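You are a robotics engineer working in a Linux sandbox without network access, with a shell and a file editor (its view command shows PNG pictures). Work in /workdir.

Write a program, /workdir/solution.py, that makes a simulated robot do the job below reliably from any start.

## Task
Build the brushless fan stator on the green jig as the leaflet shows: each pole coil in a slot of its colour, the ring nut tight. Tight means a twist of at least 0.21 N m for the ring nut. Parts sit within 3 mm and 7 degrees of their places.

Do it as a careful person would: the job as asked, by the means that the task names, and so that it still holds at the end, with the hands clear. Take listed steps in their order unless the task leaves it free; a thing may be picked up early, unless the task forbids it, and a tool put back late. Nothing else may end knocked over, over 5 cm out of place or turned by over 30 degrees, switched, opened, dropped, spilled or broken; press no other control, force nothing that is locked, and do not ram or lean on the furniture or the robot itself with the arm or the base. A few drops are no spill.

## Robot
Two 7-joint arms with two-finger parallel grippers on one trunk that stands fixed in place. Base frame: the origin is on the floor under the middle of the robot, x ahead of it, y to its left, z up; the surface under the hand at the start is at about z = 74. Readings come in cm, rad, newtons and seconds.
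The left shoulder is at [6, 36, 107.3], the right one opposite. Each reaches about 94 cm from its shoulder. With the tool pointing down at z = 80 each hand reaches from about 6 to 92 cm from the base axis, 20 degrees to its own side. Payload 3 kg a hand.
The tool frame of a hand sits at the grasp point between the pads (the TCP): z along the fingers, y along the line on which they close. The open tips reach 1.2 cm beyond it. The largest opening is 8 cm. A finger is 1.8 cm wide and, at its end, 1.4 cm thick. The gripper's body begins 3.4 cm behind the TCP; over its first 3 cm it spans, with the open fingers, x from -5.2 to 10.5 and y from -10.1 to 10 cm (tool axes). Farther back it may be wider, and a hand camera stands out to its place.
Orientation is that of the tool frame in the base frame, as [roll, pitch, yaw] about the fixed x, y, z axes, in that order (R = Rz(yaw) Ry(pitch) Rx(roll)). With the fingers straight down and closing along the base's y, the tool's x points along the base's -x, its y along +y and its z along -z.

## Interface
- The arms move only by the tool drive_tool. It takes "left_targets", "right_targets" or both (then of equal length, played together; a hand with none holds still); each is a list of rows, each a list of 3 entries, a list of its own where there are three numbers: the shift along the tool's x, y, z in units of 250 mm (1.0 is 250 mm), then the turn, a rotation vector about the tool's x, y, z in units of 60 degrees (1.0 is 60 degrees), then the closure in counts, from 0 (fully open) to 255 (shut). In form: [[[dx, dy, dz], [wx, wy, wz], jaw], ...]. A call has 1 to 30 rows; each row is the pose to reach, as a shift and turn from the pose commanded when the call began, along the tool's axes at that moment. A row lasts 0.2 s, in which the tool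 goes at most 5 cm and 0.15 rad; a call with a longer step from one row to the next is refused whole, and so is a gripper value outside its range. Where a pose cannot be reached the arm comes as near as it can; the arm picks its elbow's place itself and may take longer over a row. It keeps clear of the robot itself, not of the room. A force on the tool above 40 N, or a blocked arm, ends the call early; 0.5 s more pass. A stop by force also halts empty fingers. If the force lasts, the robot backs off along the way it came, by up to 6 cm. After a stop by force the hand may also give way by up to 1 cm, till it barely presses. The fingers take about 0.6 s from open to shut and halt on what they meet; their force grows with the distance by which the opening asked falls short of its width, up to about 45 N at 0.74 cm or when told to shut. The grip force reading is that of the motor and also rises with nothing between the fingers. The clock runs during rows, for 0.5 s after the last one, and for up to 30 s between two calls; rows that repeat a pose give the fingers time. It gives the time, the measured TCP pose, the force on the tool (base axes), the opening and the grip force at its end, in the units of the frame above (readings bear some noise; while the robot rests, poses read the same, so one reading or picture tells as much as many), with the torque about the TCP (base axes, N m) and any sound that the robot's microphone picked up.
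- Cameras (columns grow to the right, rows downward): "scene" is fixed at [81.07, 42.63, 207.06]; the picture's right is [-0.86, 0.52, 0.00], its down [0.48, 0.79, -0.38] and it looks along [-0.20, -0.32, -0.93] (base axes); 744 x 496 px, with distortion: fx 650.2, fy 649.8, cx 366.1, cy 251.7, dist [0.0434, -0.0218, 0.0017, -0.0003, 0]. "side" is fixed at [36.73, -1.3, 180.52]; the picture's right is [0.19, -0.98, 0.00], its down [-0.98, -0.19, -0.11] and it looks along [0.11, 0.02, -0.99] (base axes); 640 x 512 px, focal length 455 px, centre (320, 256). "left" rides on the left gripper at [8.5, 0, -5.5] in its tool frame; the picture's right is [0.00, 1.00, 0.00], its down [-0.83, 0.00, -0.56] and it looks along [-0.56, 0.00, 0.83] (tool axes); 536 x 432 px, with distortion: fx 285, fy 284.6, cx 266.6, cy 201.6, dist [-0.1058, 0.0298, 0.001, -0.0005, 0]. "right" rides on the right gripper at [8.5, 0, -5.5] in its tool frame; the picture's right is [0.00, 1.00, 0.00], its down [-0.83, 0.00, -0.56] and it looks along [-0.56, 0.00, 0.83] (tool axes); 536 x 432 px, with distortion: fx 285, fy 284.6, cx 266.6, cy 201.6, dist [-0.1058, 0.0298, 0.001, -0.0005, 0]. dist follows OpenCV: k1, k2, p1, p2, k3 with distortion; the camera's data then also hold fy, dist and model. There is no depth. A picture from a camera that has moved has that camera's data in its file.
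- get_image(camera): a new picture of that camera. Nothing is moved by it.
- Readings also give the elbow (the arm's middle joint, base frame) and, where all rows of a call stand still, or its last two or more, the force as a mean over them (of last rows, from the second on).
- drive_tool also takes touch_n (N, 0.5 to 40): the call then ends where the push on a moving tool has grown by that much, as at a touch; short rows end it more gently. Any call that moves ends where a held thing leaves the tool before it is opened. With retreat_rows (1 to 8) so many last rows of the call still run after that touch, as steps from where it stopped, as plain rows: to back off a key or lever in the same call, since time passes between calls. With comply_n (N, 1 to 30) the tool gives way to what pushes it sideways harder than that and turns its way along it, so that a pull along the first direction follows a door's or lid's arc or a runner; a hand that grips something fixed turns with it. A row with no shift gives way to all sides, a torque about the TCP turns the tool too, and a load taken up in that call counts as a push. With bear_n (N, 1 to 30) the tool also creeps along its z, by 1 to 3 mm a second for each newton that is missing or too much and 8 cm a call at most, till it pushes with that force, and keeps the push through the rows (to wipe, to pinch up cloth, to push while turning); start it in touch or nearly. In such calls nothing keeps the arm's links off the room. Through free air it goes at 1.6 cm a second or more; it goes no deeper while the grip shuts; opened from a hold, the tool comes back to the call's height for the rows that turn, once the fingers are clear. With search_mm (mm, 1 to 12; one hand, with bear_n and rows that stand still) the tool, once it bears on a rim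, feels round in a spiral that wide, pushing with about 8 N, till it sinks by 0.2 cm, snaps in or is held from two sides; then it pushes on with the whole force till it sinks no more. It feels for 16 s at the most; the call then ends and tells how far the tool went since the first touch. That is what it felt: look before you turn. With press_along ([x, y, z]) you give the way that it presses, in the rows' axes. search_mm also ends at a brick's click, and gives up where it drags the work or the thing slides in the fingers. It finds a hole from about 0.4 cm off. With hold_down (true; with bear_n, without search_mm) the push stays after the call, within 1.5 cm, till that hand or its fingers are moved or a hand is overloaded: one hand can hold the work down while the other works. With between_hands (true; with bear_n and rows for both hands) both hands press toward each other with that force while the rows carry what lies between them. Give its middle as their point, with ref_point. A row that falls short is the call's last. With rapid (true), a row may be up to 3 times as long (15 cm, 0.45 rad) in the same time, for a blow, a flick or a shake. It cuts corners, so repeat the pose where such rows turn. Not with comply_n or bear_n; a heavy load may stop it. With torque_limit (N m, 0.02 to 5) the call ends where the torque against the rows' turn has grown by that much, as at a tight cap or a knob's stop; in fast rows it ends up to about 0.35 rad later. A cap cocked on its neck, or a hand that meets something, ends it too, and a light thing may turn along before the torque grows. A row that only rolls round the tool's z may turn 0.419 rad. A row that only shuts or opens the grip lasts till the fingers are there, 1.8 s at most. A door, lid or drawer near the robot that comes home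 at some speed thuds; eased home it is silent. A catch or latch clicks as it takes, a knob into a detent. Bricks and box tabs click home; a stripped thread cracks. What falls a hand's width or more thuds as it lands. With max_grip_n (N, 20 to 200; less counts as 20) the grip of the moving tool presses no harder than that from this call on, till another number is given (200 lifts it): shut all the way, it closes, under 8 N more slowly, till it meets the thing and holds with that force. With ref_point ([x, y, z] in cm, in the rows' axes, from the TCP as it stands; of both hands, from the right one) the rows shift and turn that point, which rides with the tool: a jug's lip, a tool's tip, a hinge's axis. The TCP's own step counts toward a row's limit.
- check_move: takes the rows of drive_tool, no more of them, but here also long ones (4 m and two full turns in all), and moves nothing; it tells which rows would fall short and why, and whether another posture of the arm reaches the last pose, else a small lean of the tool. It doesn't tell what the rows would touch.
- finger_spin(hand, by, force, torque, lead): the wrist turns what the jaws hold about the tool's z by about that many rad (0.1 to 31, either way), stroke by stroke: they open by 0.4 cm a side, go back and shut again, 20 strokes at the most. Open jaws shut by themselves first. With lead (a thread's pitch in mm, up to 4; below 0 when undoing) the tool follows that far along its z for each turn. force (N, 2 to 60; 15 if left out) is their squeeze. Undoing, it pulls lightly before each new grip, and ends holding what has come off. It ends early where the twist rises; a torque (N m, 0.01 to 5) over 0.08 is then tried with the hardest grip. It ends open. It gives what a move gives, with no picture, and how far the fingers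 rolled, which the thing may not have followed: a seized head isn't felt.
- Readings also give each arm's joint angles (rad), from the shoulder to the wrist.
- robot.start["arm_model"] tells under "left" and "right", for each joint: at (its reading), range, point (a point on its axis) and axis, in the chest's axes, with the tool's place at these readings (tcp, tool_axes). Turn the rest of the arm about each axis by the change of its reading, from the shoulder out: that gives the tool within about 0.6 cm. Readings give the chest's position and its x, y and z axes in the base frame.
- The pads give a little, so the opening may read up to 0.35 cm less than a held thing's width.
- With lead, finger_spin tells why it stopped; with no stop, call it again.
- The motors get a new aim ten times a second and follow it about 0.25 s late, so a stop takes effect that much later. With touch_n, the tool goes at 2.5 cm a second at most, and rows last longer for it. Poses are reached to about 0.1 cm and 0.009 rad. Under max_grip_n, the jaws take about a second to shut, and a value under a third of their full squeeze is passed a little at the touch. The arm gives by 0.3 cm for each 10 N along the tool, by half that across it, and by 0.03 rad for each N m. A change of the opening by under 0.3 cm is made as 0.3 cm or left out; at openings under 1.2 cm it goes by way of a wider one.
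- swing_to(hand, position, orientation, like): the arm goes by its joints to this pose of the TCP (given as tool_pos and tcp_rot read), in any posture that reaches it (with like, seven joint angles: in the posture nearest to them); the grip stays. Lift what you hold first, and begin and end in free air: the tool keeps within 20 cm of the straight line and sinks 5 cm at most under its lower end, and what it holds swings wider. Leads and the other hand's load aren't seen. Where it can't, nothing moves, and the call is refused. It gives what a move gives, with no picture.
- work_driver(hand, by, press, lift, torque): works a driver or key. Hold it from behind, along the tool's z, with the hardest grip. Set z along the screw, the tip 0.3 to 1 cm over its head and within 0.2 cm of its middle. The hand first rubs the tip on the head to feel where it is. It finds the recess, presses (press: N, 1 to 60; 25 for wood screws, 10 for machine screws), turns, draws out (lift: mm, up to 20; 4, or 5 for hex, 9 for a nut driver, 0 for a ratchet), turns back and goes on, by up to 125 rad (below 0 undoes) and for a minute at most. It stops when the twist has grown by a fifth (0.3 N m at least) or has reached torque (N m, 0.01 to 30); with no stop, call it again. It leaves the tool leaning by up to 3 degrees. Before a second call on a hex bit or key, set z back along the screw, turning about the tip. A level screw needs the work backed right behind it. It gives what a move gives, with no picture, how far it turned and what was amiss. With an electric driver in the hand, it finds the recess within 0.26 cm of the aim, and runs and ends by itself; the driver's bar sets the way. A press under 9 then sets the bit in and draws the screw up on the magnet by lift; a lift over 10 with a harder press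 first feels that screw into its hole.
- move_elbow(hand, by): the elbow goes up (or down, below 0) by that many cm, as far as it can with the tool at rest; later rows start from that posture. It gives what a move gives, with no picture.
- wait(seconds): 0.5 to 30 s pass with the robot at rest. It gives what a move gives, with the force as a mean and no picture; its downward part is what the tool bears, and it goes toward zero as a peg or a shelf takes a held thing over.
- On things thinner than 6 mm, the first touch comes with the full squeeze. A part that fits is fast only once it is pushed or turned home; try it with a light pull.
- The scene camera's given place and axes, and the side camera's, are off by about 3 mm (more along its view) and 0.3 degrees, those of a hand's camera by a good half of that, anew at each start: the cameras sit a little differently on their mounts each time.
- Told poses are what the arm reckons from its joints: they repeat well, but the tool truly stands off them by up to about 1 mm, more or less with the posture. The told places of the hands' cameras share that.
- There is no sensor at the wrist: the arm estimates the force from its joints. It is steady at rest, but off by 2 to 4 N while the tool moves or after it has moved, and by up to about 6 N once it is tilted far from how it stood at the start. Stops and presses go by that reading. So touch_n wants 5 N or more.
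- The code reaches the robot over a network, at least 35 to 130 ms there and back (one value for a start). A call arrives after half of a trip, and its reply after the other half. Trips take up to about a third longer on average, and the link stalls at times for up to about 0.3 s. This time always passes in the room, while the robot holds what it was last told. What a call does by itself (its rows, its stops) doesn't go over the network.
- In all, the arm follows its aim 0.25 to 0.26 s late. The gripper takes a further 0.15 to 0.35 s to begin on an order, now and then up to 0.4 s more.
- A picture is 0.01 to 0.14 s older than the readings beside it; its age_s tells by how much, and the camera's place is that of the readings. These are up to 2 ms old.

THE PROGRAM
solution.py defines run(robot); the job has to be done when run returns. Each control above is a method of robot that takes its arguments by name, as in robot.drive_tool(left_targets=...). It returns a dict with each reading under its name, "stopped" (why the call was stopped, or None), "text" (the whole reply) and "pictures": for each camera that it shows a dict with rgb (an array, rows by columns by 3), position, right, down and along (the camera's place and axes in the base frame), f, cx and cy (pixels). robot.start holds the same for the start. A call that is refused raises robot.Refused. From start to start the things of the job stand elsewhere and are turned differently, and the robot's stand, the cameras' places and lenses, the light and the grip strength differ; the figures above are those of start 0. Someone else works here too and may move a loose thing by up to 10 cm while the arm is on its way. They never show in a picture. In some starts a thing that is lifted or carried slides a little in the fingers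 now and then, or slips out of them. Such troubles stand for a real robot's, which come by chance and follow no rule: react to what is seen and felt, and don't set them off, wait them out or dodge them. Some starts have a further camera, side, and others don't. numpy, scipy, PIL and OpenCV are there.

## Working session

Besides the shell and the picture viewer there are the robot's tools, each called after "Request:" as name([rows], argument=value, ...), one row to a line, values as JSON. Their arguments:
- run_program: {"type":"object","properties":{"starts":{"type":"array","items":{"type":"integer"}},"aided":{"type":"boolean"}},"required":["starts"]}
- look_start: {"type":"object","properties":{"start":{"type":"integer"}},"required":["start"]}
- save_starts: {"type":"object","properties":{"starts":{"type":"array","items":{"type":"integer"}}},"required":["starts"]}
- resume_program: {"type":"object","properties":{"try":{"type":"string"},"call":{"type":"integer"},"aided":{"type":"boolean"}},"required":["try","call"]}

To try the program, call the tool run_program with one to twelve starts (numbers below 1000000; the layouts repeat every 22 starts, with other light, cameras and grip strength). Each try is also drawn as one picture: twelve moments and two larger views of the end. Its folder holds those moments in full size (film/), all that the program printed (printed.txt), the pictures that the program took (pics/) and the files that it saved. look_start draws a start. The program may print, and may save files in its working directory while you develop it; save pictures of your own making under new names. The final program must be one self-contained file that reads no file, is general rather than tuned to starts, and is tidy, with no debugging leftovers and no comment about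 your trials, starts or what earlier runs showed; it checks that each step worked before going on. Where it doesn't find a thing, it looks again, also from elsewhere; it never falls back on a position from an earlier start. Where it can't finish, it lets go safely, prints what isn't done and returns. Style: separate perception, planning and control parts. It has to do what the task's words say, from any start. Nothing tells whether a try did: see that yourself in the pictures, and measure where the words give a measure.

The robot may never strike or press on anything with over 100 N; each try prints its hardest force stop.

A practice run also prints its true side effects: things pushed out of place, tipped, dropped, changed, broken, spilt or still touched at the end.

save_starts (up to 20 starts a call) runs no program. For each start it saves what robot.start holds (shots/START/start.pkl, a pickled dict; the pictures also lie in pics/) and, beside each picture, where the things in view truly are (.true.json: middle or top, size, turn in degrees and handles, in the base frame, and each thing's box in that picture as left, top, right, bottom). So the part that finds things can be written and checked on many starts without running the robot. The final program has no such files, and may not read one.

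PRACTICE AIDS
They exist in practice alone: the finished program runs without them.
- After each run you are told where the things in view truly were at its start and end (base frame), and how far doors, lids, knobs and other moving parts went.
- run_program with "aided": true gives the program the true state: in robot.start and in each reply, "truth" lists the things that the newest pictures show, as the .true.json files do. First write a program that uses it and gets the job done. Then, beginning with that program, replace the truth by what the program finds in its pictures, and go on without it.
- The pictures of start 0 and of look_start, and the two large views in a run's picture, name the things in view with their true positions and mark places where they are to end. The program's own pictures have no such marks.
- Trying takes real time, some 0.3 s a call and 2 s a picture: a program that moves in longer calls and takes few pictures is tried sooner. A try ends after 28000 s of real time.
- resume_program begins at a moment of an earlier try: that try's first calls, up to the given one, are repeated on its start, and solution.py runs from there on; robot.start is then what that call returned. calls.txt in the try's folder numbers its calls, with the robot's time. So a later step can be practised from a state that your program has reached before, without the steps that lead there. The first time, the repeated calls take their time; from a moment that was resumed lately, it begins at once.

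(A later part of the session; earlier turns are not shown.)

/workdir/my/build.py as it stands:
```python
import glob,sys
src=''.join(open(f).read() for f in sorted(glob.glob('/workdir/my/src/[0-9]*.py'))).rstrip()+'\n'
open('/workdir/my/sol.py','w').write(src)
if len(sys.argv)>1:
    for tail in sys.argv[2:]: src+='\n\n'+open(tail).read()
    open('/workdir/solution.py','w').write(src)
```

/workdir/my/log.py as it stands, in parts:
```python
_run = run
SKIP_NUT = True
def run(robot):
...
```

```bash
cd /workdir/my && cat src/50_reach.py src/60_plan.py
```

```text
# ======================================================================================================================
# Planning
# ======================================================================================================================

SHOULDER = {"left": np.array([6.0, 36.0, 107.3]), "right": np.array([6.0, -36.0, 107.3])}
OUTWARD = {"left": 1, "right": -1}
MID_ROLL = {"left": -45 * DEG, "right": 45 * DEG}
UPPER_ARM, FOREARM, FOREARM_KINK, WRIST_OFFSET, HAND_LENGTH = 32.66, 39.28, 12.1 * DEG, 8.8, 20.7
HAND_DOWN = frame(-X, Y, -Z)


def hand_pose(position, yaw=0.0):
    """Fingers straight down; the camera looks toward the yaw."""
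    return shift(*position) @ turn(Z * yaw) @ HAND_DOWN


def from_shoulder(xy):
    """The level distance of a spot, or of each in an array, from the nearer shoulder."""
    return np.min([np.linalg.norm(xy - SHOULDER[side][:2], axis=-1) for side in SIDES], axis=0)


def bearing(side, position):
    away = position[:2] - SHOULDER[side][:2]
    return np.arctan2(away[1], away[0])


class Posture(NamedTuple):
    spare: float            # the reach that is left
    roll: float             # of the hand, from the middle of its range
    bend: float             # of the wrist
    twist: float            # of the forearm


def posture(side, tool):
    """How an arm stands for a pose, with its elbow up."""
    fingers = tool[:3, 2]
    flange = tool[:3, 3] - HAND_LENGTH * fingers - SHOULDER[side]
    forearm = unit(flange)
    for _ in range(3):
        ahead = forearm + 0.1 * unit(flange)
        outward = unit(ahead - (ahead @ fingers) * fingers)
        wrist = flange - WRIST_OFFSET * outward
        span = np.linalg.norm(wrist)
        dip = FOREARM_KINK + np.arccos(min(1, (span ** 2 + FOREARM ** 2 - UPPER_ARM ** 2) / (2 * span * FOREARM)))
        line = wrist / span
        forearm = line * np.cos(dip) - unit(Z - line[2] * line) * np.sin(dip)
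    roll = np.arctan2(-outward @ tool[:3, 1], -outward @ tool[:3, 0])
    level = np.linalg.det([outward, fingers, (-wrist[1], wrist[0], 0)]) / np.hypot(*wrist[:2])
    return Posture(UPPER_ARM + FOREARM - span, wrapped(roll - MID_ROLL[side]),
                   np.arctan2(forearm @ outward, forearm @ fingers), np.arccos(np.clip(level, -1, 1)))


def strain(side, tool):
    """A cost for how awkward a pose is for an arm; infinite where it is out of reach or in the other arm's way."""
    spare, roll, bend, twist = posture(side, tool)
    lean = np.arccos(np.clip(-tool[2, 2], -1, 1))
    across = -OUTWARD[side] * (tool[1, 3] - HAND_LENGTH * tool[1, 2])
    if (spare < 0.2 or abs(roll) > 160 * DEG or bend < min(lean, 20 * DEG) or across > 26
            or twist > min(90 * DEG, 195 * DEG - 2 * lean)):
        return np.inf
    return 1 / spare + ramp(abs(roll), 110 * DEG, 160 * DEG) * 1.25 + 0.2 * abs(roll) + 2 * lean + 0.4 * twist ** 2


def lean_of(tool):
    """The turn that takes the fingers from straight down to where they point, as a rotation vector."""
    return rotation_between(np.eye(4), turn_onto(-Z, tool[:3, 2]))


def hand_yaw(tool):
    return yaw_of(turn(-lean_of(tool)) @ tool @ HAND_DOWN)


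def glide(side, start, end, step, step_angle=0.13):
    """Poses along the straight line to the end, rolling the way round that the wrist has room for."""
    way_round = (posture(side, end).roll - posture(side, start).roll
                 + bearing(side, end[:3, 3]) - bearing(side, start[:3, 3]))
    yaw, lean = hand_yaw(start), lean_of(start)
    yaw_change = way_round + wrapped(hand_yaw(end) - yaw - way_round)
    lean_change = lean_of(end) - lean
    sweep = abs(yaw_change) + np.linalg.norm(lean_change)
    count = int(np.ceil(max(distance_between(start, end) / step, sweep / step_angle, 1)))
    return [moved_to(turn(lean + part * lean_change) @ turn(Z * (yaw + part * yaw_change)) @ HAND_DOWN,
                     start[:3, 3] + part * (end[:3, 3] - start[:3, 3])) for part in np.arange(1, count + 1) / count]


def raised(pose, by):
    return shift(z=by) @ pose


def at_height(pose, z):
    return raised(pose, z - pose[2, 3])



TRAVEL_Z, CARRY_Z = 89.0, 81.0
APPROACH_ROOM, RELEASE_ROOM = 1.4, 0.45         # how much wider than the part the fingers stand
COIL_SEAT = shift(4.02, 0, COILS[0].seat_z - HUB_TOP)       # in the frame of a slot
MAX_LEAN, MAX_DROP = 82 * DEG, 2.6
DOVETAIL_FOOT = np.array([-1.6, 0, -0.7])


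def box_clearance(obstacles, pose, boxes):
    local = (obstacles[:, :3] - pose[:3, 3]) @ pose[:3, :3]
    near = np.all((local > boxes[:, 0].min(axis=0) - 3) & (local < boxes[:, 1].max(axis=0) + 3), axis=1)
    outside = np.maximum(boxes[:, None, 0] - local[near], local[near] - boxes[:, None, 1]).max(axis=2)
    return (outside - obstacles[near, 3]).min(initial=2.0)


def lowest_point(tool, gap):
    """The height of the hand's lowest corner, for one pose or for an array of them."""
    return tool[..., 2, 3] + (hand_boxes(gap) * tool[..., 2:3, None, :3]).min(axis=-2).sum(axis=-1).min(axis=-1)


def clearance(obstacles, tool, gap, load=None):
    """The room that is left around the hand and around its load."""
    room = box_clearance(obstacles, tool, hand_boxes(gap)) if lowest_point(tool, gap) > TABLE_Z + 0.25 else -1.0
    if load:
        room = min(room, box_clearance(obstacles, tool @ load.pose, load.kind.shape.bounds[None]))
    return room


def room_from_above(obstacles, tool, gap):
    """The least room on the way straight down to a pose."""
    obstacles = obstacles[np.abs(obstacles[:, :2] - tool[:2, 3]).max(axis=1) < 30]
    room = np.inf
    for height in (0, 0.8, 1.6, 2.5, 3.5, 5, 7, 10):
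        room = min(room, clearance(obstacles, raised(tool, height), gap))
        if room < -0.2:
            break
    return room


def route(side, start, goal, obstacles, gap, load=None):
    """Waypoints up, across and down, as low as is safe; None where there is no way."""
    if distance_between(start, at_height(goal, start[2, 3])) < 1.2 and angle_between(start, goal) < 11 * DEG:
        return [at_height(goal, max(start[2, 3], goal[2, 3])), goal]
    spare = min(0.1, posture(side, start).spare - 0.1)
    for z in np.arange(CARRY_Z if load else TRAVEL_Z, 108, 1.5):
        way = [at_height(start, max(z, start[2, 3])), at_height(goal, max(z, goal[2, 3])), goal]
        across = [way[0]] + glide(side, way[0], way[1], 1.0, 0.1)
        if all(clearance(obstacles, pose, gap, load) > 0.3 and posture(side, pose).spare > spare for pose in across):
            return way
    return None


@dataclass(eq=False)
class Load:
    kind: Kind
    pose: np.ndarray        # in the tool's frame
    gap: float


@dataclass(eq=False)
class Grip:
    pose: np.ndarray        # of the tool, in the part's frame
    width: float
    flaw: float = 0.0       # a cost for being less than square, flat and central


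@dataclass(eq=False)
class Move:
    """An arm takes a part with a grip and brings it to a goal: its place in the stator, or a spot on the table."""
    side: str
    grip: Grip
    goal: np.ndarray
    final: bool
    cost: float


def effort(scene, side, tool):
    """The strain of a pose, and more for each time that something went wrong there."""
    mishaps = sum(side == their_side and distance_between(tool, pose) < 3 and angle_between(tool, pose) < 0.3
                  for their_side, pose in scene.mishaps)
    return strain(side, tool) + (1.5 * mishaps if mishaps < 3 else np.inf)


def fitting_grips(kind):
    """The grips with which a part can be fitted. A coil's dovetail has to point at the camera."""
    if not kind.is_coil:
        return [Grip(hand_pose((0, 0, 1.0), yaw), kind.width) for yaw in np.arange(24) * 15 * DEG]
    return [Grip(shift(0.35 + 0.8 * min(pitch, 0), 0, 0.9 + 2 * abs(pitch)) @ turn(Y * pitch) @ HAND_DOWN, kind.width)
            for pitch in np.array([0, 4, -4, 7, -7, 10, -10]) * DEG]


def pinch(kind, pose):
    """The grip that results as the fingers shut on a part from a pose in its frame; None unless it is sound.

    Both pads have to meet the part well inside their rims, and nearly opposite each other.
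    """
    points = place(inverse(pose), kind.shape.skin)
    off_pad = np.maximum(np.abs(points[:, 0]) - 0.9, np.abs(points[:, 2] - 0.25) - 0.95)
    inside = points[off_pad < -0.3]
    if len(inside) == 0:
        return None
    near = points[off_pad < 0.2, 1]
    low, high = near.min(), near.max()
    if inside[:, 1].min() > low + 0.15 or inside[:, 1].max() < high - 0.15 or not 1.2 < high - low < 6.4:
        return None
    on_pad = points[off_pad < 0]
    patches = [on_pad[depth < depth.min() + 0.1][:, ::2] for depth in (on_pad[:, 1], -on_pad[:, 1])]
    apart = np.maximum(*(a.min(axis=0) - b.max(axis=0) for a, b in (patches, patches[::-1])))
    slant = np.linalg.norm(np.maximum(apart, 0)) / (high - low)
    if slant > 0.25:
        return None
    flatness = sum(ramp(np.linalg.det(np.cov(patch.T, bias=True)), 0, 0.002) for patch in patches)
    contact = np.vstack(patches).mean(axis=0)
    lever = np.linalg.norm(contact - place(inverse(pose), kind.shape.balance)[::2])
    off_centre = max(0, np.abs(contact - (0, 0.25)).max() - 0.45)
    flaw = 6 * slant + 0.7 * (2 - flatness) + 0.6 * lever + 8 * off_centre
    return Grip(pose @ shift(y=(low + high) / 2), high - low, flaw)


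def grips_on(part, yaws, rolls):
    """Sound grips on a part as it lies. The yaws count from the level line about which it would be righted."""
    kind, floor = part.kind, place(part.pose, part.kind.shape.corners)[:, 2].min()
    first_yaw = np.arctan2(*part.pose[1::-1, 2]) if np.sin(tilt_of(part.pose)) > 0.15 else yaw_of(part.pose)
    for yaw, roll, pitch in itertools.product(yaws, rolls, range(-55, 56, 5)):
        hand = turn(Z * (first_yaw + yaw * DEG)) @ turn(X * roll * DEG) @ turn(Y * pitch * DEG) @ HAND_DOWN
        hand = moved_to(hand, place(part.pose, kind.shape.balance))
        for aside, back in itertools.product((0, 0.5, -0.5), (0.2, 0.7, 1.2, 1.7)):
            tool = hand @ shift(aside, 0, -back)
            lift = max(0, floor + 0.35 - lowest_point(tool, 5.0))
            grip = pinch(kind, inverse(part.pose) @ raised(tool, lift)) if lift < 0.6 else None
            if grip:
                yield grip


def passes_over(kind, pose, grip):
    """Whether the fingers get down to a grip and shut on it without meeting the rest of the part."""
    points = with_margin(place(pose, kind.shape.points), 0.1)
    steps = [(0, 0.5)] + [(height, APPROACH_ROOM) for height in (0, 0.8, 1.6, 2.4)]
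    return all(clearance(points, raised(pose @ grip.pose, height), grip.width + room) > 0 for height, room in steps)


def seats(kind, hub, fitted):
    """The poses in which a part may end."""
    if not kind.is_coil:
        turns = np.arange(0, 2 * np.pi, kind.period or 30 * DEG)
        return [at_height(hub, kind.seat_z) @ turn(Z * yaw) for yaw in turns]
    poses = [hub @ turn(Z * slot * 60 * DEG) @ COIL_SEAT for slot in range(6) if SLOT_COLOURS[slot] == kind.signature]
    return [pose for pose in poses if all(distance_between(pose, taken) > 2 for _, taken in fitted)]


def lowest_release(tool):
    """Over the shaft the hand's body has to stay above its tip; a ring drops the rest of the way."""
    return at_height(tool, max(tool[2, 3], SHAFT_TOP - 3.4 + 0.15))


def fitting_move(scene, part, sides, obstacles):
    """The easiest way to take a part straight to its place, or None."""
    if tilt_of(part.pose) > 10 * DEG:
        return None
    options = []
    for side, grip in itertools.product(sides, fitting_grips(part.kind)):
        pick = part.pose @ grip.pose
        pick_cost = effort(scene, side, pick) + 0.3 * sides.index(side)
        for seat in seats(part.kind, scene.hub, scene.fitted) if np.isfinite(pick_cost) else ():
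            cost = pick_cost + effort(scene, side, seat @ grip.pose) + 0.1 * angle_between(pick, seat @ grip.pose)
            if np.isfinite(cost):
                options.append(Move(side, grip, seat, True, cost))
    rooms = {}
    for wanted_room, move in itertools.product((0.6, 0.0), sorted(options, key=lambda move: move.cost)):
        if move.grip not in rooms:
            rooms[move.grip] = room_from_above(obstacles, part.pose @ move.grip.pose, move.grip.width + APPROACH_ROOM)
        if rooms[move.grip] > wanted_room and (
                not part.kind.is_coil or room_from_above(obstacles, move.goal @ move.grip.pose, move.grip.width) > -0.1):
            return move
    return None


def free_spots(scene, obstacles, near, count=8):
    """Spots of bare table with much room around them, handy to the hub and to a given place."""
    xy = WORK_AREA.xy[::8, ::8].reshape(-1, 2)
    from_hub, reach = np.linalg.norm(xy - scene.hub[:2, 3], axis=1), from_shoulder(xy)
    xy = xy[(from_hub > 13) & (from_hub < 32) & (reach < 74) & (reach > 42)]
    room = cKDTree(obstacles[:, :2]).query(xy)[0]
    cost = 0.05 * np.linalg.norm(xy - near[:2], axis=1) - 0.5 * np.minimum(room, 9)
    spots = []
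    for index in np.argsort(cost):
        if room[index] > 5 and all(np.linalg.norm(xy[index] - spot) > 7 for spot in spots):
            spots.append(xy[index])
    return spots[:count]


def ends_upright(kind, pose):
    return kind.shape.resting_tilt(pose) < 8 * DEG


def righted(kind, pose, grip):
    """A held part over the origin, swung about the line between the pads till it can be let go: cost and pose.

    Where the hand can't get low enough at the lean that this takes, the part is let go a little above the table.
    """
    swings = np.tile(np.eye(4), (63, 1, 1))
    swings[:, :3, :3] = Rotation.from_rotvec(np.outer(np.arange(-31, 32) * 4 * DEG, grip.pose[:3, 1])).as_matrix()
    poses = moved_to(pose, (0, 0, 0)) @ swings
    poses[:, 2, 3] = TABLE_Z - (poses[:, 2, :3] @ kind.shape.corners.T).min(axis=1)
    tools = poses @ grip.pose
    tilt, lean = np.arccos(np.clip([poses[:, 2, 2], -tools[:, 2, 2]], -1, 1))
    too_low = TABLE_Z + 0.3 - lowest_point(tools, grip.width + APPROACH_ROOM)
    drop = np.where(too_low > 0, too_low + 0.5, 0)
    rest, upright = kind.shape.resting_tilt(poses), ends_upright(kind, poses)
    cost = 3 * ~upright + 4 * rest + 3.5 * np.abs(tilt - rest) + drop
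    cost[(lean > MAX_LEAN) | (drop > MAX_DROP * upright)] = np.inf
    best = np.argmin(cost + 2 * lean)
    return cost[best], raised(poses[best], drop[best])


def set_down_options(scene, side, grip, pose, spots):
    """The cost and pose of each way to bring a part from the origin to a free spot."""
    for (rank, spot), yaw in itertools.product(enumerate(spots), np.arange(-6, 6) * 30 * DEG):
        goal = shift(*spot) @ turn(Z * yaw) @ pose
        cost = 0.3 * rank + 0.1 * abs(yaw) + effort(scene, side, goal @ grip.pose)
        if np.isfinite(cost):
            yield cost, goal


def staging_move(scene, part, picks, sides, obstacles):
    """The easiest way to put a part down where it can be taken for fitting, or else to get it nearer to upright."""
    spots = free_spots(scene, obstacles, part.position)
    options = [replace(pick, goal=goal, cost=pick.cost + cost)
               for pick in picks for cost, goal in set_down_options(scene, pick.side, pick.grip, pick.goal, spots)]
    best = None
    for move in sorted(options, key=lambda move: move.cost):
        if best and move.cost > best.cost - 0.8:
            break
        if room_from_above(obstacles, move.goal @ move.grip.pose, move.grip.width + APPROACH_ROOM) < 0.5:
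            continue
        if not ends_upright(part.kind, move.goal):
            return best or move
        then = fitting_move(scene, replace(part, pose=settled(part.kind, move.goal)), sides, obstacles)
        if then and (best is None or move.cost + then.cost < best.cost):
            best = replace(move, cost=move.cost + then.cost)
    return best


def settled(kind, pose):
    """How a part comes to lie once it is let go on the table."""
    if not ends_upright(kind, pose):
        return pose
    return kind.resting(-Z, yaw_of(turn_onto(pose[:3, 2], Z) @ pose), pose[:2, 3])


def ways_to_take(scene, part, grips, obstacles, least_room, count=8):
    """The best few ways to take a part as it lies; each has the part's righted pose as its goal."""
    reachable = []
    for grip in grips:
        cost, side = min((effort(scene, side, part.pose @ grip.pose), side) for side in SIDES)
        goal_cost, goal = righted(part.kind, part.pose, grip) if np.isfinite(cost) else (np.inf, None)
        if np.isfinite(goal_cost):
            reachable.append(Move(side, grip, goal, False, cost + grip.flaw + goal_cost))
    picks = []
    for move in sorted(reachable, key=lambda move: move.cost):
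        if len(picks) == count and move.cost > picks[-1].cost:
            break
        room = room_from_above(obstacles, part.pose @ move.grip.pose, move.grip.width + APPROACH_ROOM)
        if room > least_room and all(passes_over(part.kind, pose, move.grip) for pose in (part.pose, move.goal)):
            move.cost += 1.5 * max(0, 1 - room) + 3 * max(0, 0.3 - room)
            picks = sorted(picks + [move], key=lambda move: move.cost)[:count]
    return picks


def plan_move(scene, part, sides):
    """What to do next with a part, or None; sides lists the arms, the one to prefer first."""
    obstacles = scene.obstacles(but=part)
    move = fitting_move(scene, part, sides, obstacles)
    if move is None:
        grips = grips_on(part, range(0, 360, 90), [0])
        move = staging_move(scene, part, ways_to_take(scene, part, grips, obstacles, 0), sides, obstacles)
    if move is None or part.kind.shape.resting_tilt(move.goal) > max(8 * DEG, tilt_of(part.pose) - 60 * DEG):
        grips = grips_on(part, range(0, 360, 10), [0, 6, -6, 12, -12])
        move = staging_move(scene, part, ways_to_take(scene, part, grips, obstacles, -0.2), sides, obstacles)
    return move


def spare_place(scene, side, tool, load):
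    """A pose on the table for a part that can't be fitted as it is held, or None."""
    obstacles, grip = scene.obstacles(), Grip(inverse(load.pose), load.gap)
    cost, pose = righted(load.kind, tool @ load.pose, grip)
    spots = free_spots(scene, obstacles, tool[:3, 3]) if np.isfinite(cost) else []
    for _, goal in sorted(set_down_options(scene, side, grip, pose, spots), key=lambda option: option[0]):
        if room_from_above(obstacles, goal @ grip.pose, load.gap + APPROACH_ROOM) > 0.3:
            return goal
    return None


def seating_pose(seat, load):
    """The tool's pose that puts its load on a seat. A tip too small to be measured well isn't made up for."""
    tool = seat @ inverse(load.pose)
    if np.linalg.norm(lean_of(tool)) < 2.5 * DEG:
        tool = turn(-lean_of(tool)) @ tool
    leading = DOVETAIL_FOOT if load.kind.is_coil else -0.7 * Z
    return shift(*(place(seat, leading) - place(tool @ load.pose, leading))) @ tool


def nearest_alike(kind, pose, reference):
    """Of the poses in which a part looks the same, the nearest to a given one."""
    if kind is SPACER and pose[:3, 2] @ reference[:3, 2] < 0:
        pose = pose @ turn(X * np.pi)
    twist = yaw_of(inverse(reference) @ pose)
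    return pose @ turn(Z * ((wrapped(twist, kind.period) if kind.period else 0) - twist))


def hover_pose(obstacles, pick, gaps):
    """Drawn back along the fingers from a grip, so that the camera sees the part, and high enough to be free."""
    pose = pick @ shift(z=-10)
    while pose[2, 3] < 96 and min(room_from_above(obstacles, pose, gap) for gap in gaps) < 0.3:
        pose = raised(pose, 1)
    return pose


def viewpoint(side, xy, height, roll=0.0):
    """A pose from which the camera looks down on a spot, drawn back where the arm is too short; None if too far."""
    outward = np.r_[unit(xy - SHOULDER[side][:2]), 0]
    for back in np.arange(0, 18, 1.0):
        pose = hand_pose(np.r_[xy, height] - back * outward, bearing(side, xy) + roll)
        if posture(side, pose).spare > 2.0 and np.isfinite(strain(side, pose)):
            return pose
    return None
```

```bash
cd /workdir/my && cat src/70_arm.py; cat src/80_job.py | head -200
```

```text
# ======================================================================================================================
# Control
# ======================================================================================================================

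class Setback(Exception):
    """A step didn't work; the caller looks at how things stand and tries again."""


SQUEEZE = 0.45          # by how much the opening asked for falls short of a held part's width


def jaw_for(gap):
    return int(np.clip(round(255 * (1 - gap / FULL_GAP)), 0, 255))


class Arm:
    """Moves one arm through poses. Every call starts from the measured pose, so errors don't add up."""

    MAX_ROWS, MAX_TURN = 28, 2.6

    def __init__(self, robot, side):
        self.robot, self.side = robot, side
        self.jaw = 0
        self.mount_error, self.table_colour = np.zeros(3), None
        self.read(robot.start)
        self.easy_joints = self.joints

    def read(self, reply):
        self.pose = shift(*reply[f"{self.side}_tool_pos"])
        self.pose[:3, :3] = Rotation.from_euler("xyz", reply[f"{self.side}_tcp_rot"]).as_matrix()
        self.gap = reply[f"{self.side}_finger_gap"]
        self.joints = list(reply[f"{self.side}_joint angles"])

    def order(self, control, **arguments):
        """Calls one of the robot's controls; returns why it stopped early, or None."""
        try:
            reply = control(**arguments)
        except self.robot.Refused as refusal:
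            raise Setback(f"the robot refused: {refusal}") from None
        self.read(reply)
        return reply["stopped"]

    def rows(self, poses):
        return [[(place(inverse(self.pose), pose[:3, 3]) / 25).tolist(),
                 (rotation_between(self.pose, pose) / (60 * DEG)).tolist(), self.jaw] for pose in poses]

    def drive(self, poses, **options):
        """Runs through the poses in as few calls as may be; returns why the robot stopped early, or None."""
        poses = list(poses)
        while poses:
            count = len(list(itertools.takewhile(lambda pose: angle_between(self.pose, pose) < self.MAX_TURN,
                                                 poses[:self.MAX_ROWS])))
            if distance_between(self.pose, poses[0]) > 4.95 or angle_between(self.pose, poses[0]) > 0.149:
                return "the arm fell short"
            stopped = self.order(self.robot.drive_tool, **{f"{self.side}_targets": self.rows(poses[:count])}, **options)
            if stopped:
                return stopped
            poses = poses[count:]
        return None

    def follow(self, waypoints, step=4.0, settle=2):
        """Goes through free air along straight lines, and checks that the hand got there."""
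        for way in (waypoints, waypoints[-1:]):
            poses = [self.pose]
            for waypoint in way:
                poses += glide(self.side, poses[-1], waypoint, step)
            stopped = self.drive(poses[1:] + poses[-1:] * settle)
            miss = max(distance_between(self.pose, poses[-1]), 15 * angle_between(self.pose, poses[-1]))
            if stopped or miss > 2:
                break
            if miss < 0.6:
                return
        raise Setback(stopped or f"the {self.side} arm fell short")

    def trim(self, target, within=0.025):
        """Takes out what is left of the last move's error."""
        for _ in range(3):
            if distance_between(self.pose, target) < within and angle_between(self.pose, target) < 0.006:
                break
            self.follow([target])

    def feel(self, target, step=0.4):
        """Goes slowly toward the target and stops at a touch; returns whether there was one."""
        stopped = self.drive(glide(self.side, self.pose, target, step), touch_n=6)
        if stopped and "force on the tool changed" not in stopped:
            raise Setback(stopped)
        return bool(stopped)

    def feel_round(self):
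        """From a touch on a rim, circles under a light push till what is held sinks in."""
        self.drive([self.pose] * 2, bear_n=8, search_mm=4)

    def untwist(self):
        """Swings the joints back to a posture like that of the start; the hand ends where it is."""
        orientation = Rotation.from_matrix(self.pose[:3, :3]).as_euler("xyz").tolist()
        self.order(self.robot.swing_to, hand=self.side, position=self.pose[:3, 3].tolist(), orientation=orientation,
                   like=self.easy_joints)

    def open_to(self, gap):
        self.jaw = jaw_for(gap)
        self.drive([self.pose] * 2)

    def shut(self):
        """Shuts the fingers on what is between them, then eases them to a squeeze that suits a small part."""
        self.jaw = 255
        self.drive([self.pose])
        self.jaw = jaw_for(self.gap - SQUEEZE)

    def spin(self, by, torque):
        """Turns what the fingers hold along the thread; returns whether the twist rose to the torque."""
        lead = THREAD_PITCH_MM * float(np.sign(by))
        stopped = self.order(self.robot.finger_spin, hand=self.side, by=by, torque=torque, lead=lead)
        self.jaw = jaw_for(self.gap)
        return "rose to the torque" in (stopped or "")

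    def look(self):
        picture = self.robot.get_image(camera=self.side)["pictures"][self.side]
        if self.table_colour is None:
            self.table_colour = table_colour(picture)
        return View(picture, self.gap, self.mount_error, self.table_colour)


# ======================================================================================================================
# The job
# ======================================================================================================================

NUT_TORQUE = 0.32                       # N m, half as much again as counts as tight
NUT_GRIP = 0.85                         # the height of the TCP over the nut's middle
SLOT_PLAY = 0.2                         # by which a coil is drawn in against the hub
COIL_HOVER, COIL_ENTRY = 5.2, 1.75      # heights over the seat: for measuring, and just clear of the hub
SLOT_OFFSETS = [(0, 0), (0.08, 0), (0, 0.08), (0, -0.08), (-0.08, 0), (0.16, 0)]


class GiveUp(Exception):
    """The job can't be finished."""


class Builder:
    def __init__(self, robot):
        self.arms = {side: Arm(robot, side) for side in SIDES}
        self.arm = self.arms["right"]
        self.hubs = {}          # the hub's pose as each arm reckons it
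        self.scene = None
        self.load = None
        self.move = None        # the move under way

    # Moving about

    def travel(self, goal):
        arm = self.arm
        obstacles = self.scene.obstacles() if self.scene else with_margin(np.zeros((0, 3)), 0)
        way = route(arm.side, arm.pose, goal, obstacles, arm.gap, self.load)
        if way is None:
            raise Setback("no free way for the hand")
        arm.follow(way, step=2.5 if self.load else 4.0)
        self.check_load()

    def park(self):
        parked = hand_pose((66, 52 * OUTWARD[self.arm.side], 106))
        if distance_between(self.arm.pose, parked) > 1:
            self.travel(parked)

    def sides(self):
        """Both sides, that of the working arm first."""
        return sorted(SIDES, key=lambda side: side != self.arm.side)

    def use(self, side):
        """One arm works at a time, while the other keeps out of its way."""
        if side != self.arm.side:
            self.park()
            self.arm = self.arms[side]
        if abs(self.arm.joints[0]) > 2.0:       # the shoulder has flipped over, which cuts the arm's reach
            self.park()
            self.arm.untwist()

    def holds_load(self):
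        return self.load is not None and self.arm.gap > self.load.gap - 0.7 * SQUEEZE

    def check_load(self):
        if self.load and not self.holds_load():
            raise Setback("it has slipped out")

    # Looking

    def look_from(self, pose):
        """A picture from a pose, or from as near to it as the arm gets."""
        with suppress(Setback):
            self.travel(pose)
        return self.arm.look()

    def overview(self, spots):
        """Pictures of the whole table, each arm taking those of its own side."""
        views = []
        for side in self.sides():
            self.use(side)
            views += [self.look_from(hand_pose((x, y * OUTWARD[side], 106))) for x, y in spots]
        return views

    def get_bearings(self):
        views = []
        for spots in ([(42, 22), (68, 22)], [(55, 38), (55, 8), (74, 12)]):
            views += self.overview(spots)
            hub = find_hub(views, WORK_AREA)
            if hub is not None:
                break
        else:
            raise GiveUp("the jig wasn't found")
        self.scene = Scene(views, hub)
        for side in self.sides():
            self.use(side)
            self.calibrate_arm()
        if not self.hubs:
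            raise GiveUp("the hub couldn't be measured")
        self.scene.hub = next(iter(self.hubs.values()))
        self.hubs = {side: self.hubs.get(side, self.scene.hub) for side in SIDES}

    def calibrate_arm(self):
        arm, hub, views = self.arm, self.scene.hub, []
        for height, roll in ((88.5, -100), (88.5, 0), (88.5, 100), (90, 50), (90, -50), (90, -140)):
            pose = viewpoint(arm.side, hub[:2, 3], height, MID_ROLL[arm.side] + roll * DEG)
            if pose is not None:
                views.append(self.look_from(pose))
            result = calibrate(views[-4:], hub) if len(views) >= 3 else None
            if result:
                arm.mount_error, self.hubs[arm.side] = result
                return

    def look_at(self, xy, height, roll=0.0):
        """A picture of a spot from above, taken with the working arm if that reaches; None if neither does."""
        for side in self.sides():
            pose = viewpoint(side, xy, height, roll)
            if pose is not None:
                self.use(side)
                return self.look_from(pose)
        return None

    def look_around(self, kind, xy, height, roll=0.0):
        view = self.look_at(xy, height, roll)
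        if view:
            self.scene.revise(view, xy, 0.9 * (height - TABLE_Z), kind)

    def look_on_jig(self, kind):
        rolls = MID_ROLL[self.arm.side] + np.array([-110, 0, 110]) * DEG
        views = [self.look_at(self.scene.hub[:2, 3], 91, roll) for roll in rolls]
        self.scene.revise_jig([view for view in views if view], kind)

    def look_all_over(self, kind):
        for view in self.overview([(42, 22), (68, 22)]):
            self.scene.revise(view, place(view.tool, Z)[:2], 40, kind)

    def search(self, kind, near):
        """Looks from more and more places, till all the parts of a kind that aren't fitted are known."""
        around_hub = place(self.scene.hub, 11 * np.array([X, Y, -X, -Y]))[:, :2]
        looks = [(self.look_around, near, 94), (self.look_around, near, 100, 90 * DEG), (self.look_on_jig,),
                 *((self.look_around, xy, 97) for xy in around_hub), (self.look_all_over,)]
        for look, *where in looks:
            if not self.scene.accounts_for(kind):
                look(kind, *where)

    # Handling

    def plan(self, kind):
        """The part of this kind to take next and the move with it, or None. What lies on the jig comes first."""
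        sides = self.sides()
        plans = [(part, plan_move(self.scene, part, sides)) for part in self.scene.candidates(kind)]
        return min([(part, move) for part, move in plans if move], default=None, key=lambda plan: (
            self.scene.doubt(plan[0]) > 0, not plan[0].perched, not plan[1].final, sides.index(plan[1].side)))

    def choose(self, kind):
        """Looks for the parts of a kind as far as is needed, and plans the next move with one of them."""
        parts = self.scene.candidates(kind)
        if not any(self.scene.doubt(part) < 0 for part in parts):
            self.search(kind, parts[0].position[:2] if parts else self.scene.hub[:2, 3])
        plan = self.plan(kind)
        for roll in (0, -70 * DEG, 70 * DEG):
            if plan is None:
                for part in self.scene.candidates(kind):
                    self.scene.forget(part)
                    self.scene.letdowns.append(part)
                    self.look_around(kind, part.position[:2], 91, roll)
                self.search(kind, self.scene.hub[:2, 3])
                plan = self.plan(kind)
        if plan is None:
            raise GiveUp(f"no {kind.name} was found that the hand can take")
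        return plan

    def approach(self, part, move):
        """Brings the hand over a part and looks again. Returns the part as now seen, or None if it isn't as thought."""
        self.use(move.side)
        arm, gap = self.arm, move.grip.width + APPROACH_ROOM
        self.travel(hover_pose(self.scene.obstacles(), part.pose @ move.grip.pose, (arm.gap, gap)))
        arm.open_to(gap)
        if part.perched:
            return part
        sightings = self.scene.revise(arm.look(), part.position[:2], 13, part.kind)
        self.scene.forget(part)
        if all(distance_between(seen.pose, part.pose) > 3 for seen in sightings):
            self.scene.letdowns.append(part)
        for seen in sightings:
            seen.pose = nearest_alike(seen.kind, seen.pose, part.pose)
            if distance_between(seen.pose, part.pose) < 1.0 and angle_between(seen.pose, part.pose) < 10 * DEG:
                pick = seen.pose @ move.grip.pose
                room = room_from_above(self.scene.obstacles(but=seen), pick, gap)
                if room > -0.25 and posture(arm.side, pick).spare > 0.1:
                    return seen
        self.scene.mishaps.append((arm.side, part.pose @ move.grip.pose))
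        self.search(part.kind, part.position[:2])
        return None

    def close_on(self, pick):
        """Comes down to a grip and shuts the fingers, unless they meet something on the way."""
        self.travel(raised(pick, 3.2))
        if self.arm.feel(pick, step=0.5) and self.arm.pose[2, 3] > pick[2, 3] + 0.3:
            raise Setback("the fingers met something on the way down")
        self.arm.shut()

    def grasp(self, part, grip):
        arm, pick = self.arm, part.pose @ grip.pose
        self.close_on(pick)
        if abs(arm.gap - grip.width) > 0.45:
```

```bash
cd /workdir/my && cat src/80_job.py | tail -n +201
```

```text
            raise Setback("the fingers didn't get hold of it")
        self.scene.forget(part)
        along_pads = place(inverse(arm.pose), pick[:3, 3]) * (1, 0, 1)
        self.load = Load(part.kind, shift(*along_pads) @ inverse(grip.pose), arm.gap)

    def let_go(self, room, rise):
        self.arm.open_to(min(self.arm.gap + room, FULL_GAP))
        self.load = None
        self.arm.follow([raised(self.arm.pose, rise)], step=2.0)

    def set_down(self, goal):
        kind, tool = self.load.kind, goal @ inverse(self.load.pose)
        self.travel(raised(tool, 1.5))
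        self.arm.feel(raised(tool, -0.4), step=0.3)
        self.check_load()
        self.let_go(APPROACH_ROOM, 4.0)
        if tilt_of(goal) < 10 * DEG:
            self.scene.loose.append(Sighting(kind, settled(kind, goal), tool[:3, 3], 0.0, SURE_QUALITY + 0.1, 1.0))
        else:
            self.search(kind, goal[:2, 3])

    def put_away(self):
        """Puts the held part on a free spot or, for want of one, on what lies below it."""
        arm = self.arm
        arm.follow([raised(arm.pose, 1.0)], step=0.5)
        goal = spare_place(self.scene, arm.side, arm.pose, self.load)
        if goal is not None:
            self.set_down(goal)
        else:
            arm.feel(at_height(arm.pose, TABLE_Z + 1.5))
            self.let_go(APPROACH_ROOM, 4.0)

    # Fitting

    def own(self, seat):
        """A seat as the working arm reckons it."""
        return self.hubs[self.arm.side] @ inverse(self.scene.hub) @ seat

    def measure_load(self):
        view = self.arm.look()
        self.load.pose = measure_hold(view, self.load.kind, self.load.pose)
        return view

    def look_at_stator(self):
        return self.arm.look().past(self.scene.jig_solids()[2:])

    def slide_home(self, target):
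        """Lowers a coil, going on from wherever the slot has pushed the hand. Returns whether it is seated."""
        arm, aim = self.arm, raised(target, -0.4)
        for _ in range(5):
            before = arm.pose[2, 3]
            arm.feel(aim, step=0.2)
            self.check_load()
            if arm.pose[2, 3] < target[2, 3] + 0.2 or arm.pose[2, 3] > before - 0.08:
                break
            aim = moved_to(aim, (*arm.pose[:2, 3], aim[2, 3]))
        return arm.pose[2, 3] < target[2, 3] + 0.2

    def fit_coil(self, seat):
        arm, hub, in_hub = self.arm, self.hubs[self.arm.side], inverse(self.scene.hub) @ seat
        for offset in SLOT_OFFSETS:
            self.travel(raised(hub @ in_hub @ inverse(self.load.pose), COIL_HOVER))
            seen = measure_hub(self.measure_load(), hub)
            if seen is not None and distance_between(seen, hub) < 0.3:
                hub = moved_to(hub, (*seen[:2, 3], HUB_TOP))
            target = seating_pose(hub @ in_hub @ shift(*offset), self.load)
            if room_from_above(self.scene.obstacles(), target, arm.gap) < -0.3:
                raise Setback("it has slid too far in the fingers")
            arm.follow([raised(target, COIL_ENTRY)], step=1.5)
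            arm.trim(raised(target, COIL_ENTRY))
            if self.slide_home(target):
                arm.feel(shift(*(-SLOT_PLAY * seat[:3, 0] + 0.05 * Z)) @ arm.pose, step=0.05)
                self.let_go(RELEASE_ROOM, 90 - arm.pose[2, 3])
                return
            arm.follow([at_height(arm.pose, target[2, 3] + COIL_ENTRY + 0.5)], step=0.5)
        raise Setback("it doesn't enter its slot")

    def fit_ring(self, seat):
        arm, kind, seat = self.arm, self.load.kind, self.own(seat)
        entry = SHAFT_TOP + 1.2 - kind.seat_z
        self.travel(raised(seat @ inverse(self.load.pose), entry + 0.5))
        self.measure_load()
        target = seating_pose(seat, self.load)
        arm.follow([raised(target, entry)], step=1.5)
        arm.trim(raised(target, entry))
        end = lowest_release(raised(target, -0.3))
        arm.feel(end, step=0.2 if kind is NUT else 0.4)
        for _ in range(2):
            if self.holds_load() and arm.pose[2, 3] > end[2, 3] + 0.5:
                arm.feel_round()
        self.check_load()
        if arm.pose[2, 3] > end[2, 3] + 0.6:
            raise Setback("it doesn't go down the shaft")
        self.let_go(APPROACH_ROOM, 91 - arm.pose[2, 3])

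    def feels_seated(self, kind, move):
        """Takes hold at the seat, to feel whether a part is there, and presses it down."""
        arm, room = self.arm, RELEASE_ROOM if kind.is_coil else APPROACH_ROOM
        arm.open_to(kind.width + room)
        self.close_on(lowest_release(self.own(move.goal) @ move.grip.pose))
        there = abs(arm.gap - kind.width) < 0.35
        if there:
            arm.feel(lowest_release(raised(arm.pose, -0.8)), step=0.2)
        self.let_go(room, 91 - arm.pose[2, 3])
        return there

    def confirm(self, kind, move, feel=True):
        """Books a part as fitted if it is seen on its seat or, where the picture leaves doubt, felt there."""
        seated = looks_seated(self.look_at_stator(), kind, self.own(move.goal))
        seated = seated or (feel and self.feels_seated(kind, move))
        if seated:
            self.scene.fitted.append((kind, move.goal))
        return seated

    def screw_down(self, height, back_off):
        """Turns the nut from a height on its thread; returns whether the twist rose, and its height then."""
        arm, hub = self.arm, self.hubs[self.arm.side]
        arm.open_to(NUT.width + APPROACH_ROOM)
        self.close_on(moved_to(arm.pose, (*hub[:2, 3], height + NUT_GRIP)))
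        if abs(arm.gap - NUT.width) > 0.45:
            raise Setback("the fingers didn't get hold of the nut")
        if back_off:
            arm.spin(-np.pi, NUT_TORQUE)
            arm.shut()
        arm.feel(raised(arm.pose, -0.3), step=0.1)
        twisted = False
        for _ in range(6):
            if not twisted and arm.pose[2, 3] > TIGHT_NUT_Z + NUT_GRIP - 0.4:
                twisted = arm.spin(25, NUT_TORQUE)
        return twisted, arm.pose[2, 3] - NUT_GRIP

    def tighten(self):
        """The nut is tight once the twist has risen to the torque with the nut at the foot of its thread."""
        arm, twisted, height = self.arm, False, NUT.seat_z
        for _ in range(4):
            try:
                twisted, height = self.screw_down(height, back_off=twisted)
            except Setback as setback:
                print(f"Setback in tightening: {setback}")
                twisted = False
            self.let_go(APPROACH_ROOM, 91 - arm.pose[2, 3])
            height = measure_nut(self.look_at_stator(), self.hubs[arm.side]) or height
            if twisted and height < TIGHT_NUT_Z + 0.4:
                return
        raise GiveUp("the ring nut couldn't be tightened")

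    # The order of the work

    def advance(self, kind):
        """Takes a part one move further: to its seat, or to a spot from which it can be fitted."""
        part, move = self.choose(kind)
        part, self.move = self.approach(part, move), move
        if part is None:
            return
        self.grasp(part, move.grip)
        if move.final:
            (self.fit_coil if kind.is_coil else self.fit_ring)(move.goal)
            if not self.confirm(kind, move):
                raise Setback("it isn't on its seat")
        else:
            self.set_down(move.goal)

    def recover(self, kind):
        """Gets the hand empty and free, and finds the part again. It may have dropped onto its seat."""
        arm, move, spot = self.arm, self.move, self.arm.pose[:2, 3]
        self.move = None
        if self.holds_load():
            self.put_away()
            return
        with suppress(Setback):
            self.let_go(APPROACH_ROOM, 1.0)
        self.look_around(kind, spot, 92)
        if move and move.final:
            near_seat = np.linalg.norm(spot - move.goal[:2, 3]) < 1.5
            if self.confirm(kind, move, feel=near_seat and not self.scene.accounts_for(kind)):
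                return
        self.search(kind, spot)

    def install(self, kind):
        missing, step, self.move = self.scene.missing(kind), self.advance, None
        for _ in range(24):
            try:
                step(kind)
                step = self.advance
            except Setback as setback:
                print(f"Setback with the {kind.name}: {setback}")
                self.scene.mishaps.append((self.arm.side, self.arm.pose))
                step = self.recover
            if self.scene.missing(kind) < missing:
                return
        raise GiveUp(f"the {kind.name} couldn't be fitted")

    def build(self):
        self.get_bearings()
        for kind in LEAFLET_ORDER:
            self.install(kind)
        self.tighten()

    def stand_down(self):
        """Lets go safely and takes the hand clear of the work."""
        try:
            if self.holds_load():
                self.put_away()
            elif self.arm.pose[2, 3] < TRAVEL_Z:
                self.let_go(RELEASE_ROOM, 1.0)
            self.park()
        except Setback as setback:
            print(f"The {self.arm.side} hand couldn't be taken clear: {setback}")


def run(robot):
    builder = Builder(robot)
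    try:
        builder.build()
        print("The stator is built and its ring nut is tight.")
    except (GiveUp, Setback) as reason:
        left = LEAFLET_ORDER[len(builder.scene.fitted) if builder.scene else 0:]
        steps = [f"fit the {kind.name}" for kind in left] + ["tighten the ring nut"]
        print(f"Stopped: {reason}. Not done: {', '.join(steps)}.")
    builder.stand_down()
```

```bash
cd /workdir/my && sed -i 's/^SKIP_NUT = True/SKIP_NUT = False/' log.py && python3 build.py run log.py && cp -r src src_v3 && cat rep.py
```

```text
import sys,re,glob,numpy as np
# short report of runs: the unusual lines only
for run in sys.argv[1:]:
  for f in sorted(glob.glob(f'/workdir/runs/{run}*/log.txt'),key=lambda f:int(re.findall(r'start(\d+)',f)[0])):
    L=open(f).read().split('\n'); print('==',f.split('/')[-2],L[-2][:40]); exp=None; holds=[]; done=[]; plan=[]; rev=[]; feels=[]
    for i,l in enumerate(L):
        if 'CHOOSE' in l: plan.append(l.split()[3][0]+('L' if ' left ' in l else 'R')+('>' if 'stage' in l else ''))
        if ' grasp gap' in l: exp=np.array(re.findall(r'\((\S+) \S+ (\S+)\|tip (\S+)\)',l)[0],float)
        if ' hold pic' in l:
            h=np.array(re.findall(r'\((\S+) \S+ (\S+)\|tip (\S+)\)',l)[0],float); d=h-exp; big=abs(d[0])>.22 or abs(d[1])>.2 or abs(d[2])>3.5
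            holds.append('%.0f,%.0f'%(d[0]*100,d[1]*100))
            if big: print('  SLID',l[:150],'exp',exp)
        if 'DONE' in l:
            done.append(re.findall(r' q(\S+)',l)[0][1:]); d=np.array(re.findall(r'\[([^\]]*)\]',l)[0].split(),float)
            if np.abs(d).max()>.27 or int(re.findall(r'(\d+)deg',l)[0])>4: print('  ',l[:150])
        if ' revise' in l: rev+= [q[1:] for q in re.findall(r' q(\S+)',l)]
        if 'FELT' in l and 'spacer True' not in l or ' NUT ' in l or ' ROUND' in l or 'PRINT' in l and 'is built' not in l or 'Traceback' in l or 'Error' in l or 'File ' in l: print('  ',l[:170])
        if ' spin' in l and '-s' in sys.argv: print('  ',l[:260])
        if ' hub None' in l: print('  ',l)
    print('  plan',' '.join(plan)); print('  holds',' '.join(holds)); print('  seen',' '.join(rev),'seated',' '.join(done))
```

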